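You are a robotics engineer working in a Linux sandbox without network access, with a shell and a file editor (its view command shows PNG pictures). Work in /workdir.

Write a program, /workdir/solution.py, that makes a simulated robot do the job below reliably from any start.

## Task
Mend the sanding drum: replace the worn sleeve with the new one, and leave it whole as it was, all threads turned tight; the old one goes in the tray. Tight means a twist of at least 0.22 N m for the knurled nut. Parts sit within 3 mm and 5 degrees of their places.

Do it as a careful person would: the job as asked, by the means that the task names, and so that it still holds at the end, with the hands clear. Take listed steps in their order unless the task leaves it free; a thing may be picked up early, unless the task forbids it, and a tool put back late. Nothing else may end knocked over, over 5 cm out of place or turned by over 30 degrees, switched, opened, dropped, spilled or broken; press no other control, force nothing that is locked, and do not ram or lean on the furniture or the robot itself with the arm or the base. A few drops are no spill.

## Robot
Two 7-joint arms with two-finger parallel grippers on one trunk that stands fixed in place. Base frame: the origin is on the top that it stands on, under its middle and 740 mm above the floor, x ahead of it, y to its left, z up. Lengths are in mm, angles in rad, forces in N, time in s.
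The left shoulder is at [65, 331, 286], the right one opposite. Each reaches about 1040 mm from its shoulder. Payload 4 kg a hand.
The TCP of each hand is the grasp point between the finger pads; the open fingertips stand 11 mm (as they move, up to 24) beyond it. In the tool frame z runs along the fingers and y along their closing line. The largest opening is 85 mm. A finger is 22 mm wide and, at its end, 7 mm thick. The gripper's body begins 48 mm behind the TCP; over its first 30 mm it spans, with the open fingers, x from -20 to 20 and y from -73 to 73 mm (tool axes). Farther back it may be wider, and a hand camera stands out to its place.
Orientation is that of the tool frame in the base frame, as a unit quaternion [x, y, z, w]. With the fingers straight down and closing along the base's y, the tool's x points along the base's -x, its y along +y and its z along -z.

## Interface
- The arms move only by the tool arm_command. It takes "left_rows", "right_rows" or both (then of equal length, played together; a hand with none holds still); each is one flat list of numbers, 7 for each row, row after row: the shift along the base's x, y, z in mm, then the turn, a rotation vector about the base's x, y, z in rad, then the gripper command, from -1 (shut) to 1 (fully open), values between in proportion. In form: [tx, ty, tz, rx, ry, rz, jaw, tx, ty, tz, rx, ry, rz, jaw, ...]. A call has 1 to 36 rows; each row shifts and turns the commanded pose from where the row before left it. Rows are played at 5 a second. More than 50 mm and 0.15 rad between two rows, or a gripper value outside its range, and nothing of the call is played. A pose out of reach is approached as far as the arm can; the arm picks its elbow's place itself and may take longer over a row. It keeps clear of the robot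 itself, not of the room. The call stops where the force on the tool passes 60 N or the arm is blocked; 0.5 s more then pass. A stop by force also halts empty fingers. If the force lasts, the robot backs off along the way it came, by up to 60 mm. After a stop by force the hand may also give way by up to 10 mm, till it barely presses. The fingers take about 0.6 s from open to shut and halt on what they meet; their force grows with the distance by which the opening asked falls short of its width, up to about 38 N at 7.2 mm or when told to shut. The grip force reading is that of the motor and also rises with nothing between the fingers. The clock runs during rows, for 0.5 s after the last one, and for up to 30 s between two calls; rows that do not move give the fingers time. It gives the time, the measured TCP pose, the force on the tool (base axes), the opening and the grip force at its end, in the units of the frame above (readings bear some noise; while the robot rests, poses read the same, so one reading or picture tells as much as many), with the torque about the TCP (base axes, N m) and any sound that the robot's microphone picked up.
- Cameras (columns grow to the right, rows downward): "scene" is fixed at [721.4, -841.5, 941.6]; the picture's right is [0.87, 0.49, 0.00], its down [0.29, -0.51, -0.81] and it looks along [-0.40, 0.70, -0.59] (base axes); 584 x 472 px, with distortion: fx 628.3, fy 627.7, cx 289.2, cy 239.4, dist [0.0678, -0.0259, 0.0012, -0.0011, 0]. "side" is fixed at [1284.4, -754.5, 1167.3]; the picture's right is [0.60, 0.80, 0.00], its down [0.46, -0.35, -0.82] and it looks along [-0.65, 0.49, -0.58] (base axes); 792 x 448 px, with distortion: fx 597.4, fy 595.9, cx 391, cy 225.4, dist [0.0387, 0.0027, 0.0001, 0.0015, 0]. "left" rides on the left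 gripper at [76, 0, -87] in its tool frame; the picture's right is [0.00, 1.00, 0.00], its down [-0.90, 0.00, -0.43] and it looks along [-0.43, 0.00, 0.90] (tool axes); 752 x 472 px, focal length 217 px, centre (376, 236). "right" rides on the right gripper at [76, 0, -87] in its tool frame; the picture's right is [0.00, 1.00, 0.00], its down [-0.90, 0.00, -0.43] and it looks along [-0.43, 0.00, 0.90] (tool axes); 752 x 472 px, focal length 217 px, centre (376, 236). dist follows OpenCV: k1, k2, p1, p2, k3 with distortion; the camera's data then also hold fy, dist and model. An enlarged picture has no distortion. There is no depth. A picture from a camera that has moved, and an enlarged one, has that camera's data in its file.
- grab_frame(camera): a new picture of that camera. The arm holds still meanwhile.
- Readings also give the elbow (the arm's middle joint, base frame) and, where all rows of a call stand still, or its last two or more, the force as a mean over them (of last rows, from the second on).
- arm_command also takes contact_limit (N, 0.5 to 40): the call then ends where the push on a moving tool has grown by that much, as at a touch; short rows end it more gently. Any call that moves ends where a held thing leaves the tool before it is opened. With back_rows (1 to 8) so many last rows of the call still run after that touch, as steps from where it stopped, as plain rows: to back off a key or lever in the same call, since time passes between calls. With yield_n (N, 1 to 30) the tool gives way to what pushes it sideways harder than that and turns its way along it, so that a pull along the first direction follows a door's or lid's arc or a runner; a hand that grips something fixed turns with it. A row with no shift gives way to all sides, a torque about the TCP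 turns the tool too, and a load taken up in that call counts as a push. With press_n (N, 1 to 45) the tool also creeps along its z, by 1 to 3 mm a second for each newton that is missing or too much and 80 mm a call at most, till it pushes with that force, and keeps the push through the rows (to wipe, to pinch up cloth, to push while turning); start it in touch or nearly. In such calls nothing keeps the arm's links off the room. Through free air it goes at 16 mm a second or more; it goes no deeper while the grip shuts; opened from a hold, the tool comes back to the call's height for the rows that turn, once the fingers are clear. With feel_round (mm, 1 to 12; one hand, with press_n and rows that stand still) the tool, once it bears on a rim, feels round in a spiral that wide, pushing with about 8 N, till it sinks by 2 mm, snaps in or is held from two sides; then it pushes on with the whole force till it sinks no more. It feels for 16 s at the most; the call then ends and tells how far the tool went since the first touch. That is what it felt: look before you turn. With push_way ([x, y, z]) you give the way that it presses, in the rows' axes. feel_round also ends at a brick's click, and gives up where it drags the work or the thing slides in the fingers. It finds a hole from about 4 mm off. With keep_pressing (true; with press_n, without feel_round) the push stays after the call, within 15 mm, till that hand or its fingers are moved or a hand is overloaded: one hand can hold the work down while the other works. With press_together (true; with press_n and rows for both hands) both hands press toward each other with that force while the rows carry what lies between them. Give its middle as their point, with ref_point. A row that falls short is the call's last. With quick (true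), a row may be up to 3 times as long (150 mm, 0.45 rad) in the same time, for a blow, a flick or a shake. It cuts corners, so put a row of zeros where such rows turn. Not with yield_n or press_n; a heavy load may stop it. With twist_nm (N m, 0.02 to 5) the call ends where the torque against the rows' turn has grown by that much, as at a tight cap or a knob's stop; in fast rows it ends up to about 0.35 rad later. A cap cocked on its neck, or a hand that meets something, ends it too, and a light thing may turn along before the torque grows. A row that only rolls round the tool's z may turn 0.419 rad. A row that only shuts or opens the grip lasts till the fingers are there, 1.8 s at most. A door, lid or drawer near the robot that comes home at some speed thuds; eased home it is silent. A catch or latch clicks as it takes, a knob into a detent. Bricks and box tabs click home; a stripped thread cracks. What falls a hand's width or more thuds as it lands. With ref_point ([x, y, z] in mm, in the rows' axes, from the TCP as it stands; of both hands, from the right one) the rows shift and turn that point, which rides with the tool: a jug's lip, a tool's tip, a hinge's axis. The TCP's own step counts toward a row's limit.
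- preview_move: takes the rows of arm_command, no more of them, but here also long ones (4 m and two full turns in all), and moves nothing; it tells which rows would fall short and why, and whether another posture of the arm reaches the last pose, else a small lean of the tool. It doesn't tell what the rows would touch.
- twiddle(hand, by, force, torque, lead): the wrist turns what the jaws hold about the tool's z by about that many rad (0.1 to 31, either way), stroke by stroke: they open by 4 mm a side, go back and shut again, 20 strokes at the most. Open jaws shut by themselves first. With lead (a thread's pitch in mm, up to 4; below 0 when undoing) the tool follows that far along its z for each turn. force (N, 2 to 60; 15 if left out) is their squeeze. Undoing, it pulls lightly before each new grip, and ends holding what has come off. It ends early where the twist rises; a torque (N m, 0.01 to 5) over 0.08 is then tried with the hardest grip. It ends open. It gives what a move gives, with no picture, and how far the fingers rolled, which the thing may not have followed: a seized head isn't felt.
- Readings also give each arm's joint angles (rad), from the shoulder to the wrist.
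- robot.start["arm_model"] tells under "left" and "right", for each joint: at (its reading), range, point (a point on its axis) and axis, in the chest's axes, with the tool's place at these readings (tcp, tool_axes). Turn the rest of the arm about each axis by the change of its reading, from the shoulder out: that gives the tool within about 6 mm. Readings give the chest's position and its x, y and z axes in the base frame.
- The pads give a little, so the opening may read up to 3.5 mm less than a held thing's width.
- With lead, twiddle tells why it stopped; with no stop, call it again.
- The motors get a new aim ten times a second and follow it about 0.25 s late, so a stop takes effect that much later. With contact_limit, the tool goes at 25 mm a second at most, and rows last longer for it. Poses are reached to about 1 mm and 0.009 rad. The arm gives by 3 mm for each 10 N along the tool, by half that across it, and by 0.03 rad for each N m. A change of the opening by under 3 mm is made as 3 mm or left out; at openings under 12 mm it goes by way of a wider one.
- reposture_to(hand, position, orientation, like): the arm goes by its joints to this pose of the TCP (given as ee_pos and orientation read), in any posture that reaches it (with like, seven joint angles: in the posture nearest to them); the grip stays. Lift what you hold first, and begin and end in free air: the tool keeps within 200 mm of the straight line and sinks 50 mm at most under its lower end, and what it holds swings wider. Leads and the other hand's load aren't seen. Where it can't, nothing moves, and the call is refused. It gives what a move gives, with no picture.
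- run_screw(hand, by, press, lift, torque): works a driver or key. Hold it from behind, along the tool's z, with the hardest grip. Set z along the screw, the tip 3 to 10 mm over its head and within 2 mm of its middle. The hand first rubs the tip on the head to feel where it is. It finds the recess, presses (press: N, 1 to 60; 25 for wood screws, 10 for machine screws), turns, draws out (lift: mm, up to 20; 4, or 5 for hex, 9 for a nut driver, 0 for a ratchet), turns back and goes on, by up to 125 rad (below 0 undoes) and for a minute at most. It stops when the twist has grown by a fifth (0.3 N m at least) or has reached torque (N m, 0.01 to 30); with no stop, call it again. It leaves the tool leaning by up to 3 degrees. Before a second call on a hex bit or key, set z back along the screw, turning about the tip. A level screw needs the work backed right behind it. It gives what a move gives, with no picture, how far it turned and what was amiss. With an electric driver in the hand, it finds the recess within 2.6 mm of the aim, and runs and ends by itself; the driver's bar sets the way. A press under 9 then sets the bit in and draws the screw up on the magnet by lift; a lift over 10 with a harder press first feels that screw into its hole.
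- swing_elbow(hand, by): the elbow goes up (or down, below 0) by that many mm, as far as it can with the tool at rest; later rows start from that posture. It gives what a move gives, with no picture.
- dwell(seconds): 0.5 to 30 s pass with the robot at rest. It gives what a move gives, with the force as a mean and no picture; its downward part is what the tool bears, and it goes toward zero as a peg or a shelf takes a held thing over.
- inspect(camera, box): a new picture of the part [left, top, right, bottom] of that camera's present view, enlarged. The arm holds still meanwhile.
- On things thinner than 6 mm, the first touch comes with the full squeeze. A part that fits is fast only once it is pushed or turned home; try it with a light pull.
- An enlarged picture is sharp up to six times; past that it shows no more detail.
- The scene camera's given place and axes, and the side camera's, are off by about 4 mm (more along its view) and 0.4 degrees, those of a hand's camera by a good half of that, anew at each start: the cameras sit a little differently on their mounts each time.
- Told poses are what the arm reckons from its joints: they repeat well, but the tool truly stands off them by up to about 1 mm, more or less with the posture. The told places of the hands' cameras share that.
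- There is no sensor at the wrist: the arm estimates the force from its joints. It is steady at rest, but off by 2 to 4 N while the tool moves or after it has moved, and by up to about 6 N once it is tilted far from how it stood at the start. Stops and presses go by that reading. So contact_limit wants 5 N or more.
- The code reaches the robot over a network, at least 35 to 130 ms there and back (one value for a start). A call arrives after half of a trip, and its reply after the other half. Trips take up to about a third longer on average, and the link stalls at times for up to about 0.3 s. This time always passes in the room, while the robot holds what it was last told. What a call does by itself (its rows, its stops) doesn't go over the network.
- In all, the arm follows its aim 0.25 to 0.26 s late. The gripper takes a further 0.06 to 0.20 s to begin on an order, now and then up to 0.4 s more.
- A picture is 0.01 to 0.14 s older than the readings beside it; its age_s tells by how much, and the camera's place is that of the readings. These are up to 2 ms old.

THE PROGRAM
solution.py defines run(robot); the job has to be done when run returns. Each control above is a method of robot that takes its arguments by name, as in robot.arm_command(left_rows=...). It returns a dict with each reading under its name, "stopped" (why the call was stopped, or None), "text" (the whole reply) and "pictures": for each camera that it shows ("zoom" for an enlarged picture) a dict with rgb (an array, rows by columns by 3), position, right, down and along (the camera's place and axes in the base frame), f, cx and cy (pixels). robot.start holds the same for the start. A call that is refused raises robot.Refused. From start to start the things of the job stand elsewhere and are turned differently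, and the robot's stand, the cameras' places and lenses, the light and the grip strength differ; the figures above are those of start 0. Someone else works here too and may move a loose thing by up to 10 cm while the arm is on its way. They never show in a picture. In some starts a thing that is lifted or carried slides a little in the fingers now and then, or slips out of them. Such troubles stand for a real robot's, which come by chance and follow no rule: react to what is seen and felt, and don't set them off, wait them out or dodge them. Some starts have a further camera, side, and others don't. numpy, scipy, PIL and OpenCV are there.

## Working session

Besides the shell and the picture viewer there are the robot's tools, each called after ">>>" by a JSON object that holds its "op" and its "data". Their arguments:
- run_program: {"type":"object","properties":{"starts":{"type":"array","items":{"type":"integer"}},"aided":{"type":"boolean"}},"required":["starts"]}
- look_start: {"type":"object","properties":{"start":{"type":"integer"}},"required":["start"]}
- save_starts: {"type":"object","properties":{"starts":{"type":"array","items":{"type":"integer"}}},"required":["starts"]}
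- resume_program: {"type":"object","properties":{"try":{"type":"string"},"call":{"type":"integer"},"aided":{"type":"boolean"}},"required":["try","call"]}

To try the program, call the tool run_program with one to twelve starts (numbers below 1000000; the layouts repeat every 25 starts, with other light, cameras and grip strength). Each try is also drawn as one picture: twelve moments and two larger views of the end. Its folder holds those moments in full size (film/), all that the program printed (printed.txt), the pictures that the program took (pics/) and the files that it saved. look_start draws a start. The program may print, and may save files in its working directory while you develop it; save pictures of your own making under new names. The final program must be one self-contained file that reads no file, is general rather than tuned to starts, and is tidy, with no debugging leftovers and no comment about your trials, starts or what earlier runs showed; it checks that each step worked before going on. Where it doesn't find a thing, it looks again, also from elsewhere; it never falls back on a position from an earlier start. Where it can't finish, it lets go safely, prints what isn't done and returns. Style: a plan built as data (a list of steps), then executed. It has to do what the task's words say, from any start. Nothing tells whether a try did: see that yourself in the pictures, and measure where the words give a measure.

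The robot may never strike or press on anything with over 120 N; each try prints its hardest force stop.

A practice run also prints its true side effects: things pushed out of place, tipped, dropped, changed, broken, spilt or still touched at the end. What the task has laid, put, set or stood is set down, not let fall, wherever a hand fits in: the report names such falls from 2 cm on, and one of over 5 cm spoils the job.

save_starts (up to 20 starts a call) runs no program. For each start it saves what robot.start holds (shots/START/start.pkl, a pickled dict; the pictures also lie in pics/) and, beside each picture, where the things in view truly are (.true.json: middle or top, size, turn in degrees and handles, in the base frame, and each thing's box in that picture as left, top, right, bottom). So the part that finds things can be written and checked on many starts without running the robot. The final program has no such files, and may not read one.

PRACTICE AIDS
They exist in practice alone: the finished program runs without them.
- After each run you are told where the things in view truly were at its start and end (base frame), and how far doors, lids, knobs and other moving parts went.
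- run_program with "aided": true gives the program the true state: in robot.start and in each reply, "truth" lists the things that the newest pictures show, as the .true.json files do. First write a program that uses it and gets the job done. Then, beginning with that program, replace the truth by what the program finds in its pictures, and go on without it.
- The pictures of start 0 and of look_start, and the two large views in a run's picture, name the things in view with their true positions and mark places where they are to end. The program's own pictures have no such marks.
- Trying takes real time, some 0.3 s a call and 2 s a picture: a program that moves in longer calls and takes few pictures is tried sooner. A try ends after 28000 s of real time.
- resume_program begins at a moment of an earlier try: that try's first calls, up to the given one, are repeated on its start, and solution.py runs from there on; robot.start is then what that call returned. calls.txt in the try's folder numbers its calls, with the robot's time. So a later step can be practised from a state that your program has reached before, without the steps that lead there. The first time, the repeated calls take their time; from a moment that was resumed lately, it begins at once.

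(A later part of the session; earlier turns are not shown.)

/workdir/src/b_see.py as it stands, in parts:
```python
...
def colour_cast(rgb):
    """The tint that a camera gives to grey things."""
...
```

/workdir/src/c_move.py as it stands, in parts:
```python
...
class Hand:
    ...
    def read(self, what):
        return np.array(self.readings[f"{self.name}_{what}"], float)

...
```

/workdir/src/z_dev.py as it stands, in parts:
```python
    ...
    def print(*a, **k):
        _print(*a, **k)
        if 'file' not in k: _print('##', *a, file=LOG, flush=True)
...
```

```bash
cd /workdir && sed -n 300,400p runs/018_start0/log.txt | cut -c1-330; sed -n 480,500p runs/018_start0/log.txt | cut -c1-500
```

```text
        spot brass in 1: [  5.13 140.25   8.5 ] [0. 0. 1.] score=0.83
  > plan_grip ring
  < plan_grip (0.6575687176886538, np.float64(0.0), np.float64(-75.00000000000003)) cpu 0.0
  > travel
 227 t=337.1 repostu r p=[220.5 -40.1 204.4] yaw=-75 tilt=0.2 w=74.4 g=0.0 F=[-1.0, -0.6, -0.4] Tz=-0.22 j3=0.0  
 228 t=338.7 arm_com r p=[218.7 -40.3  67.2] yaw=-75 tilt=0.2 w=74.4 g=0.0 F=[-1.8, 0.1, 1.6] Tz=-0.34 j3=0.0  
 229 inspect right 
        fit ring: [220.53 -39.92   5.85] d=[ 0.53  0.08 -0.15] tilt=[-0.  0.] share=1.00
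 230 t=339.7 arm_com r p=[221.1 -40.1  67.4] yaw=-75 tilt=0.2 w=74.4 g=0.0 F=[-2.0, -0.3, 0.4] Tz=-0.34 j3=0.0  
 231 t=342.1 arm_com r p=[221.5 -39.3  22.5] yaw=-75 tilt=0.2 w=74.4 g=0.1 F=[-0.5, -0.3, 1.4] Tz=-0.17 j3=0.0 {'contact_limit': 9} 
 232 t=343.0 arm_com r p=[220.5 -39.8  22.6] yaw=-75 tilt=0.0 w=74.4 g=0.0 F=[0.8, -0.7, 0.0] Tz=-0.17 j3=0.0  
 233 t=344.7 arm_com r p=[220.5 -39.7  22.8] yaw=-75 tilt=0.3 w=56.0 g=37.5 F=[-0.3, -1.5, 0.5] Tz=-0.14 j3=0.0  
  > measure_hold
 234 inspect right 
        fit ring: [220.24 -39.75   5.9 ] d=[-0.35 -0.06  0.1 ] tilt=[-0.18  0.39] share=0.93
  < measure_hold (array([-0.03,  0.36, 16.9 ]), array([-0.38, -0.25])) cpu 0.0
 235 t=346.3 arm_com r p=[219.9 -40.9  67.9] yaw=-75 tilt=0.3 w=56.0 g=37.8 F=[-1.0, 0.3, 0.4] Tz=-0.15 j3=0.0  
  > travel
 236 t=348.0 arm_com r p=[220.2 -40.7 232.1] yaw=-75 tilt=0.4 w=56.0 g=37.7 F=[-1.8, -0.2, -0.6] Tz=-0.11 j3=-0.0  
 237 t=349.6 repostu r p=[149.1  80.5 231.7] yaw=-75 tilt=0.5 w=56.0 g=37.5 F=[-0.3, -1.1, -0.8] Tz=-0.12 j3=-0.0  
 238 t=350.5 arm_com r p=[149.6  81.2 202.3] yaw=-75 tilt=0.5 w=56.0 g=38.2 F=[-1.2, -0.8, 2.3] Tz=-0.22 j3=-0.0  
  > measure_hold
 239 inspect right [('guide ring', [150.0, 80.0, 185.0], 1)]
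        fit ring: [149.53  81.23 185.31] d=[ 0.26 -0.06 -0.1 ] tilt=[ 0.28 -0.32] share=0.94
  < measure_hold (array([ 0.09,  0.12, 16.99]), array([-0.08, -0.41])) cpu 0.0
 240 t=351.5 arm_com r p=[149.4  80.8 202.2] yaw=-75 tilt=0.3 w=56.0 g=37.4 F=[-0.2, 0.3, 2.1] Tz=-0.24 j3=-0.0  
 241 t=352.3 arm_com r p=[149.4  80.7 189. ] yaw=-75 tilt=0.7 w=56.0 g=38.2 F=[-1.3, -0.2, -0.6] Tz=-0.12 j3=-0.0  
 242 t=353.1 arm_com r p=[149.3  80.3 188.8] yaw=-75 tilt=0.3 w=56.0 g=37.5 F=[-0.7, -0.1, 0.1] Tz=-0.02 j3=-0.0  
 243 t=354.0 arm_com r p=[149.3  80.4 188.8] yaw=-75 tilt=0.3 w=56.0 g=37.9 F=[-0.9, -0.1, 0.2] Tz=-0.02 j3=-0.0  
 244 t=354.8 arm_com r p=[149.7  81.5 189.5] yaw=-75 tilt=0.8 w=56.0 g=37.7 F=[-0.9, -1.3, 0.5] Tz=-0.04 j3=-0.0  
 245 t=358.2 arm_com r p=[149.6  81.1 156.1] yaw=-75 tilt=0.8 w=56.0 g=37.8 F=[-2.5, -0.2, 2.3] Tz=-0.08 j3=-0.0 {'contact_limit': 7.0} ["stopped in row 13 (right hand): the force on the tool changed by as much as was asked; the commanded pose now lies on the row's line, as far along as the tool got"]
 246 t=359.4 arm_com r p=[149.6  81.  156. ] yaw=-75 tilt=0.8 w=74.0 g=0.0 F=[-2.6, -0.3, 1.4] Tz=-0.08 j3=-0.0  
 247 t=360.7 arm_com r p=[149.9  81.3 205.2] yaw=-75 tilt=0.8 w=74.0 g=0.1 F=[-1.3, -1.7, 1.7] Tz=-0.25 j3=-0.0  
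 248 inspect right [('guide ring', [150.0, 80.0, 139.0], 0)]
        fit ring: [149.36  80.96 138.77] d=[ 0.07  0.22 -0.23] tilt=[-0.  0.] share=1.00
## Done: put the ring back.
 249 grab_frame right 
        spot yellow in 1: None None score=0.00
        spot tan in 1: None None score=0.00
  > plan_grip nut
  < plan_grip (np.float64(0.4315115036150157), np.float64(0.0), np.float64(-45.00000000000002)) cpu 0.0
 250 t=362.1 arm_com r p=[149.7  81.3 204.7] yaw=-75 tilt=0.8 w=50.0 g=0.0 F=[-1.1, -1.8, 1.9] Tz=-0.26 j3=-0.0  
  > travel
 251 t=363.4 repostu r p=[ 76.9 110.5 204.6] yaw=-60 tilt=0.5 w=50.0 g=0.2 F=[0.0, -0.5, 0.4] Tz=-0.11 j3=0.0  
 252 t=364.6 repostu r p=[  4.8 140.2 204.2] yaw=-45 tilt=0.1 w=50.0 g=0.2 F=[-1.8, -0.7, 1.2] Tz=-0.27 j3=-0.0  
 253 t=366.2 arm_com r p=[  5.5 140.4  70.9] yaw=-45 tilt=0.2 w=50.0 g=0.1 F=[-1.6, -0.6, 1.7] Tz=-0.1 j3=0.0  
 254 inspect right 
        fit nut: [  0.86 140.39   8.6 ] d=[-4.27  0.15  0.1 ] tilt=[ 0. -0.] share=0.99
 255 t=367.2 arm_com r p=[  0.9 140.   71.5] yaw=-45 tilt=0.4 w=50.0 g=0.1 F=[0.2, 0.4, 1.3] Tz=0.0 j3=0.0  
 256 t=368.1 arm_com r p=[  1.2 140.3  71.7] yaw=-45 tilt=0.3 w=50.0 g=0.0 F=[1.0, 0.4, 0.1] Tz=-0.04 j3=0.0  
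 257 t=370.7 arm_com r p=[  1.1 140.5  25. ] yaw=-45 tilt=0.3 w=50.0 g=0.1 F=[-1.3, 0.6, 0.8] Tz=-0.12 j3=0.0 {'contact_limit': 9} 
 258 t=371.6 arm_com r p=[  1.1 140.4  26. ] yaw=-45 tilt=0.3 w=50.0 g=0.1 F=[-2.0, 0.8, 1.5] Tz=-0.13 j3=0.0  
 259 t=373.1 arm_com r p=[  0.4 140.6  25.9] yaw=-45 tilt=0.3 w=34.8 g=37.6 F=[-1.8, -0.6, 2.0] Tz=-0.21 j3=0.0  
  > measure_hold
 260 inspect right [('knurled nut', [1.0, 140.0, 9.0], 1)]
        fit nut: [ -0.13 141.47   7.43] d=[-0.61  0.87 -0.97] tilt=[ 2.33 -0.76] share=0.91
        fit nut's bore: [  0.08 141.22   8.04] d=[ 0.21 -0.25  0.61] tilt=[ 1.46 -0.15] share=1.00
  < measure_hold (array([-0.72, -0.16, 17.86]), array([ 1.31, -1.12])) cpu 0.0
 261 t=374.7 arm_com r p=[  0.9 140.4  71.6] yaw=-45 tilt=0.3 w=34.8 g=37.8 F=[-1.7, 0.8, -0.5] Tz=-0.12 j3=0.0  
  > travel
 262 t=376.2 arm_com r p=[  1.4 140.1 226.7] yaw=-45 tilt=0.2 w=34.8 g=37.6 F=[-0.3, 1.6, -0.5] Tz=-0.12 j3=0.0  
 263 t=377.4 repostu r p=[ 75.2 110.1 226.6] yaw=-45 tilt=0.8 w=34.8 g=37.3 F=[-1.7, 0.4, -1.0] Tz=-0.14 j3=-0.0  
 264 t=378.7 repostu r p=[149.1  79.6 227.1] yaw=-45 tilt=1.4 w=34.8 g=38.5 F=[-1.8, -1.0, 1.7] Tz=-0.05 j3=0.0  
  > measure_hold
 265 inspect right [('knurled nut', [150.0, 79.0, 210.0], 1)]
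        fit nut: [148.88  80.81 208.18] d=[-0.27  0.62 -1.06] tilt=[ 0.76 -0.82] share=0.96
        fit nut's bore: [149.2   80.48 209.1 ] d=[ 0.32 -0.33  0.93] tilt=[ 0.38 -0.57] share=0.92
  < measure_hold (array([-0.9 , -0.4 , 17.99]), array([ 1.76, -0.82])) cpu 0.0
 266 t=379.7 arm_com r p=[149.   80.3 226.6] yaw=-45 tilt=2.1 w=34.8 g=37.2 F=[-2.2, 0.9, -0.1] Tz=-0.09 j3=0.0  
 267 t=380.7 arm_com r p=[149.5  80.3 192.4] yaw=-45 tilt=1.8 w=34.8 g=37.7 F=[-0.3, 0.2, -0.3] Tz=0.1 j3=-0.0  
 268 t=381.6 arm_com r p=[148.7  80.1 193.3] yaw=-45 tilt=2.3 w=34.8 g=37.9 F=[-0.5, 0.0, -1.5] Tz=0.07 j3=-0.0  
 269 t=382.4 arm_com r p=[149.4  80.5 192. ] yaw=-45 tilt=1.8 w=34.8 g=37.4 F=[-2.2, -0.9, -2.0] Tz=0.09 j3=-0.0  
 270 t=383.2 arm_com r p=[149.   79.9 192.8] yaw=-45 tilt=1.8 w=34.8 g=38.0 F=[-2.7, -0.8, -1.9] Tz=0.07 j3=-0.0  
 271 t=385.0 arm_com r p=[149.   80.8 181.2] yaw=-45 tilt=1.8 w=34.8 g=37.3 F=[-0.9, 1.4, 1.9] Tz=-0.07 j3=-0.0 {'contact_limit': 7.0} ["stopped in row 5 (right hand): the force on the tool changed by as much as was asked; the commanded pose now lies on the row's line, as far along as the tool got"]
 272 t=386.0 arm_com r p=[148.5  79.6 181.2] yaw=-45 tilt=2.1 w=50.0 g=0.0 F=[-0.4, -0.8, 1.2] Tz=-0.14 j3=-0.0  
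 273 t=387.3 arm_com r p=[149.   79.6 226.4] yaw=-45 tilt=2.1 w=50.0 g=0.1 F=[-1.1, -1.0, -0.9] Tz=-0.14 j3=-0.0  
 274 inspect right [('knurled nut', [150.0, 80.0, 164.0], 0)]
        fit nut: [149.57  80.19 164.84] d=[ 0.28 -0.56  0.84] tilt=[ 0. -0.] share=1.00
## Done: put the nut back.
  > travel
 275 t=390.9 repostu r p=[148.8  80.4 226.2] yaw=6 tilt=1.2 w=50.0 g=0.0 F=[-1.5, -0.6, -0.2] Tz=-0.01 j3=-0.0  
 276 t=394.3 repostu r p=[149.1  80.7 226. ] yaw=57 tilt=0.0 w=50.0 g=0.1 F=[0.2, 0.6, 1.1] Tz=-0.13 j3=-0.0  
 277 t=395.2 arm_com r p=[148.9  80.8 210.3] yaw=57 tilt=0.1 w=50.0 g=0.0 F=[-1.7, -2.3, 0.1] Tz=-0.09 j3=-0.0  
 278 t=397.0 arm_com r p=[149.5  80.7 181. ] yaw=57 tilt=0.1 w=50.0 g=0.0 F=[0.4, -0.3, 0.6] Tz=-0.18 j3=-0.0 {'contact_limit': 9} 
 279 inspect right 
        fit nut: [149.3   80.83 164.04] d=[0.   0.08 0.04] tilt=[0. 0.] share=0.91
 280 t=405.5 twiddle r p=[150.   79.8 180.9] yaw=-57 tilt=0.2 w=54.0 g=0.1 F=[-1.4, 0.8, 0.5] Tz=-0.03 j3=0.3 {'by': 2.0, 'force': 20, 'torque': 0.42, 'lead': 1.75} ['fingers rolled: 2.007', 'strokes: 2']
 281 t=406.9 arm_com r p=[150.   79.8 180.8] yaw=-57 tilt=0.2 w=50.0 g=0.1 F=[-1.5, 0.7, 0.5] Tz=-0.04 j3=0.3  
 282 t=408.9 arm_com r p=[150.   80.  181.7] yaw=57 tilt=0.4 w=50.0 g=0.1 F=[0.4, -1.0, 1.7] Tz=-0.11 j3=-1.2  
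 283 t=409.8 arm_com r p=[149.4  80.9 180.3] yaw=57 tilt=0.3 w=50.0 g=0.0 F=[-0.8, -1.0, 1.5] Tz=-0.03 j3=-1.2  
 284 t=417.8 twiddle r p=[149.8  80.2 180.4] yaw=-58 tilt=0.1 w=53.2 g=0.1 F=[-0.7, -0.3, -0.5] Tz=-0.1 j3=-0.3 {'by': 2.0, 'force': 20, 'torque': 0.42, 'lead': 1.75} ['fingers rolled: 2.007', 'strokes: 2']
 285 t=419.2 arm_com r p=[149.8  80.2 180.4] yaw=-58 tilt=0.1 w=50.0 g=0.2 F=[-0.5, -0.3, -0.7] Tz=-0.1 j3=-0.3  
 286 t=421.3 arm_com r p=[149.8  80.1 180.3] yaw=58 tilt=0.3 w=50.0 g=0.1 F=[-1.4, -1.5, -0.4] Tz=-0.14 j3=-1.4  
 287 t=422.1 arm_com r p=[148.9  80.5 180. ] yaw=57 tilt=0.5 w=50.0 g=0.1 F=[-2.1, -1.8, -1.2] Tz=-0.13 j3=-1.4  
 288 t=423.0 arm_com r p=[148.7  80.6 181.1] yaw=57 tilt=0.4 w=50.0 g=0.1 F=[-1.4, -1.8, -0.3] Tz=-0.13 j3=-1.4  
 289 t=423.8 arm_com r p=[149.9  81.1 179.9] yaw=57 tilt=0.3 w=50.0 g=0.0 F=[-2.1, -1.6, 0.9] Tz=-0.12 j3=-1.4  
 290 t=424.6 arm_com r p=[149.   80.2 180. ] yaw=57 tilt=0.3 w=50.0 g=0.1 F=[-0.6, -1.1, 1.6] Tz=-0.09 j3=-1.4  
 291 t=432.7 twiddle r p=[149.5  80.6 180.1] yaw=-57 tilt=0.1 w=52.4 g=0.0 F=[-0.4, -0.8, -0.3] Tz=-0.12 j3=-0.5 {'by': 2.0, 'force': 20, 'torque': 0.42, 'lead': 1.75} ['fingers rolled: 2.007', 'strokes: 2']
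 292 t=433.5 arm_com r p=[149.5  80.6 180. ] yaw=-57 tilt=0.1 w=49.2 g=0.0 F=[-0.4, -1.1, -0.1] Tz=-0.1 j3=-0.5  
 293 t=435.7 arm_com r p=[149.9  80.9 180.1] yaw=57 tilt=0.3 w=49.2 g=0.0 F=[-2.1, -1.6, 0.4] Tz=-0.09 j3=-1.5  
 294 inspect right [('knurled nut', [150.0, 80.0, 162.0], 0)]
 369 t=621.8 arm_com r p=[149.7  80.  171.5] yaw=57 tilt=0.1 w=50.0 g=0.1 F=[-0.3, -2.2, 0.7] Tz=-0.19 j3=-1.4  
 370 t=622.6 arm_com r p=[149.   81.  171.6] yaw=57 tilt=0.1 w=50.0 g=0.1 F=[-0.8, -1.6, 1.4] Tz=-0.2 j3=-1.4  
 371 t=631.1 twiddle r p=[149.4  80.  171.5] yaw=-58 tilt=0.5 w=54.0 g=0.0 F=[-1.6, -0.4, -0.3] Tz=-0.32 j3=-0.4 {'by': 2.0, 'force': 20, 'torque': 0.42, 'lead': 1.75} ['fingers rolled: 2.007', 'strokes: 2']
 372 t=632.0 arm_com r p=[149.4  80.  171.4] yaw=-57 tilt=0.5 w=50.0 g=0.0 F=[-1.0, -0.4, -0.8] Tz=-0.35 j3=-0.4  
 373 t=634.2 arm_com r p=[149.9  79.9 171.7] yaw=58 tilt=0.6 w=49.6 g=0.1 F=[-0.3, -1.0, 0.7] Tz=-0.18 j3=-1.4  
 374 t=635.0 arm_com r p=[148.9  80.8 171.4] yaw=57 tilt=0.2 w=50.0 g=0.0 F=[-1.2, -0.8, 1.7] Tz=-0.18 j3=-1.4  
 375 inspect right [('knurled nut', [150.0, 80.0, 154.0], 0)]
        fit nut: [149.2   80.86 154.3 ] d=[-0.09  0.11  0.49] tilt=[0. 0.] share=0.92
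 376 t=643.2 twiddle r p=[149.6  80.1 170.9] yaw=-58 tilt=0.0 w=53.2 g=0.0 F=[0.2, -2.1, 1.0] Tz=-0.08 j3=-0.4 {'by': 2.0, 'force': 20, 'torque': 0.42, 'lead': 1.75} ['fingers rolled: 2.007', 'strokes: 2']
 377 t=644.5 arm_com r p=[149.6  80.1 170.8] yaw=-58 tilt=0.0 w=50.0 g=0.0 F=[0.2, -2.3, 1.0] Tz=-0.07 j3=-0.4  
 378 t=646.7 arm_com r p=[149.8  79.6 171.4] yaw=57 tilt=0.1 w=50.0 g=0.0 F=[0.0, -0.9, -1.0] Tz=-0.16 j3=-1.4  
 379 t=647.6 arm_com r p=[148.9  81.3 171.3] yaw=57 tilt=0.1 w=50.0 g=0.1 F=[-0.4, -1.2, -0.4] Tz=-0.16 j3=-1.4  
 380 t=659.6 twiddle r p=[150.1  80.4 170.8] yaw=51 tilt=0.3 w=53.2 g=0.0 F=[-2.3, -1.2, 0.3] Tz=-0.15 j3=-1.3 {'by': 2.0, 'force': 20, 'torque': 0.42, 'lead': 1.75} ['fingers rolled: 0.017', 'strokes: 2', 'stopped: the twist at the wrist rose to the torque asked for']
 381 t=660.9 arm_com r p=[150.   80.4 170.7] yaw=51 tilt=0.3 w=50.0 g=0.2 F=[-2.1, -1.4, 0.2] Tz=-0.15 j3=-1.3  
 382 inspect right [('knurled nut', [150.0, 80.0, 153.0], 0)]
        fit nut: [149.31  80.82 153.49] d=[ 0.01  0.08 -0.21] tilt=[0. 0.] share=0.91
## Done: tighten the nut.
 383 t=662.9 arm_com r p=[149.9  80.2 300.7] yaw=51 tilt=0.3 w=50.0 g=0.2 F=[-2.4, 1.0, -0.1] Tz=-0.1 j3=-1.5  
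## Done: clear the hand away.
## drum [149.29  80.75   0.  ] yaw 0.0 cam [ 1.59 -0.76 -3.62] calls 383 clock 662.9 real 947
```

```bash
cd /workdir && ls runs && cat > /tmp/c.py <<'E'
exec(open('/workdir/dv.py').read())
for d in sorted(glob.glob('/workdir/runs/01[78]_*')):
    print(d)
    for h in ('left','right'):
        fs=sorted(glob.glob(d+f'/pics/*_{h}.png'))[:5]
        print('  ',h,[np.round(colour_cast(cv2.imread(f)[...,::-1].copy()),3).tolist() for f in fs])
E
python /tmp/c.py
```

```text
003_start3
004_start0
005_start0
006_start0
007_start0
008_start0
009_start0
010_start0
011_start0
012_start0
013_start0
014_start0
015_start0
016_start0
017_start1
017_start13
017_start14
017_start3
017_start5
017_start7
018_start0
/workdir/runs/017_start1
   left [[1.018, 1.011, 0.974]]
   right [[1.013, 0.997, 0.99], [1.019, 0.998, 0.982], [1.029, 1.0, 0.973], [1.036, 1.0, 0.965], [0.941, 0.996, 1.068]]
/workdir/runs/017_start13
   left [[0.995, 1.008, 1.0]]
   right [[1.046, 1.0, 0.949], [1.04, 1.0, 0.96], [1.041, 1.0, 0.957], [1.028, 1.0, 0.974], [1.02, 0.996, 0.984]]
/workdir/runs/017_start14
   left [[0.96, 1.011, 1.028], [0.943, 1.006, 1.051], [0.95, 1.008, 1.042], [0.957, 1.011, 1.031], [0.944, 1.005, 1.051]]
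   right [[0.919, 1.012, 1.069]]
/workdir/runs/017_start3
   left [[1.037, 1.004, 0.957], [1.007, 1.0, 0.994], [1.011, 1.0, 0.989], [1.033, 1.003, 0.961], [0.995, 0.998, 1.008]]
   right [[1.012, 1.011, 0.976]]
/workdir/runs/017_start5
   left [[0.964, 0.998, 1.035]]
   right [[0.942, 1.002, 1.058], [0.954, 1.002, 1.044], [0.961, 1.003, 1.036], [0.964, 1.005, 1.034], [0.959, 1.0, 1.04]]
/workdir/runs/017_start7
   left [[0.986, 1.006, 1.006]]
   right [[0.898, 1.02, 1.085], [0.903, 1.019, 1.079], [0.907, 1.021, 1.075], [0.912, 1.023, 1.063], [0.904, 1.02, 1.08]]
/workdir/runs/018_start0
   left [[1.011, 1.005, 0.981]]
   right [[0.987, 1.009, 1.006], [1.004, 1.009, 0.987], [1.009, 1.01, 0.981], [1.012, 1.011, 0.975], [0.969, 1.006, 1.024]]
```

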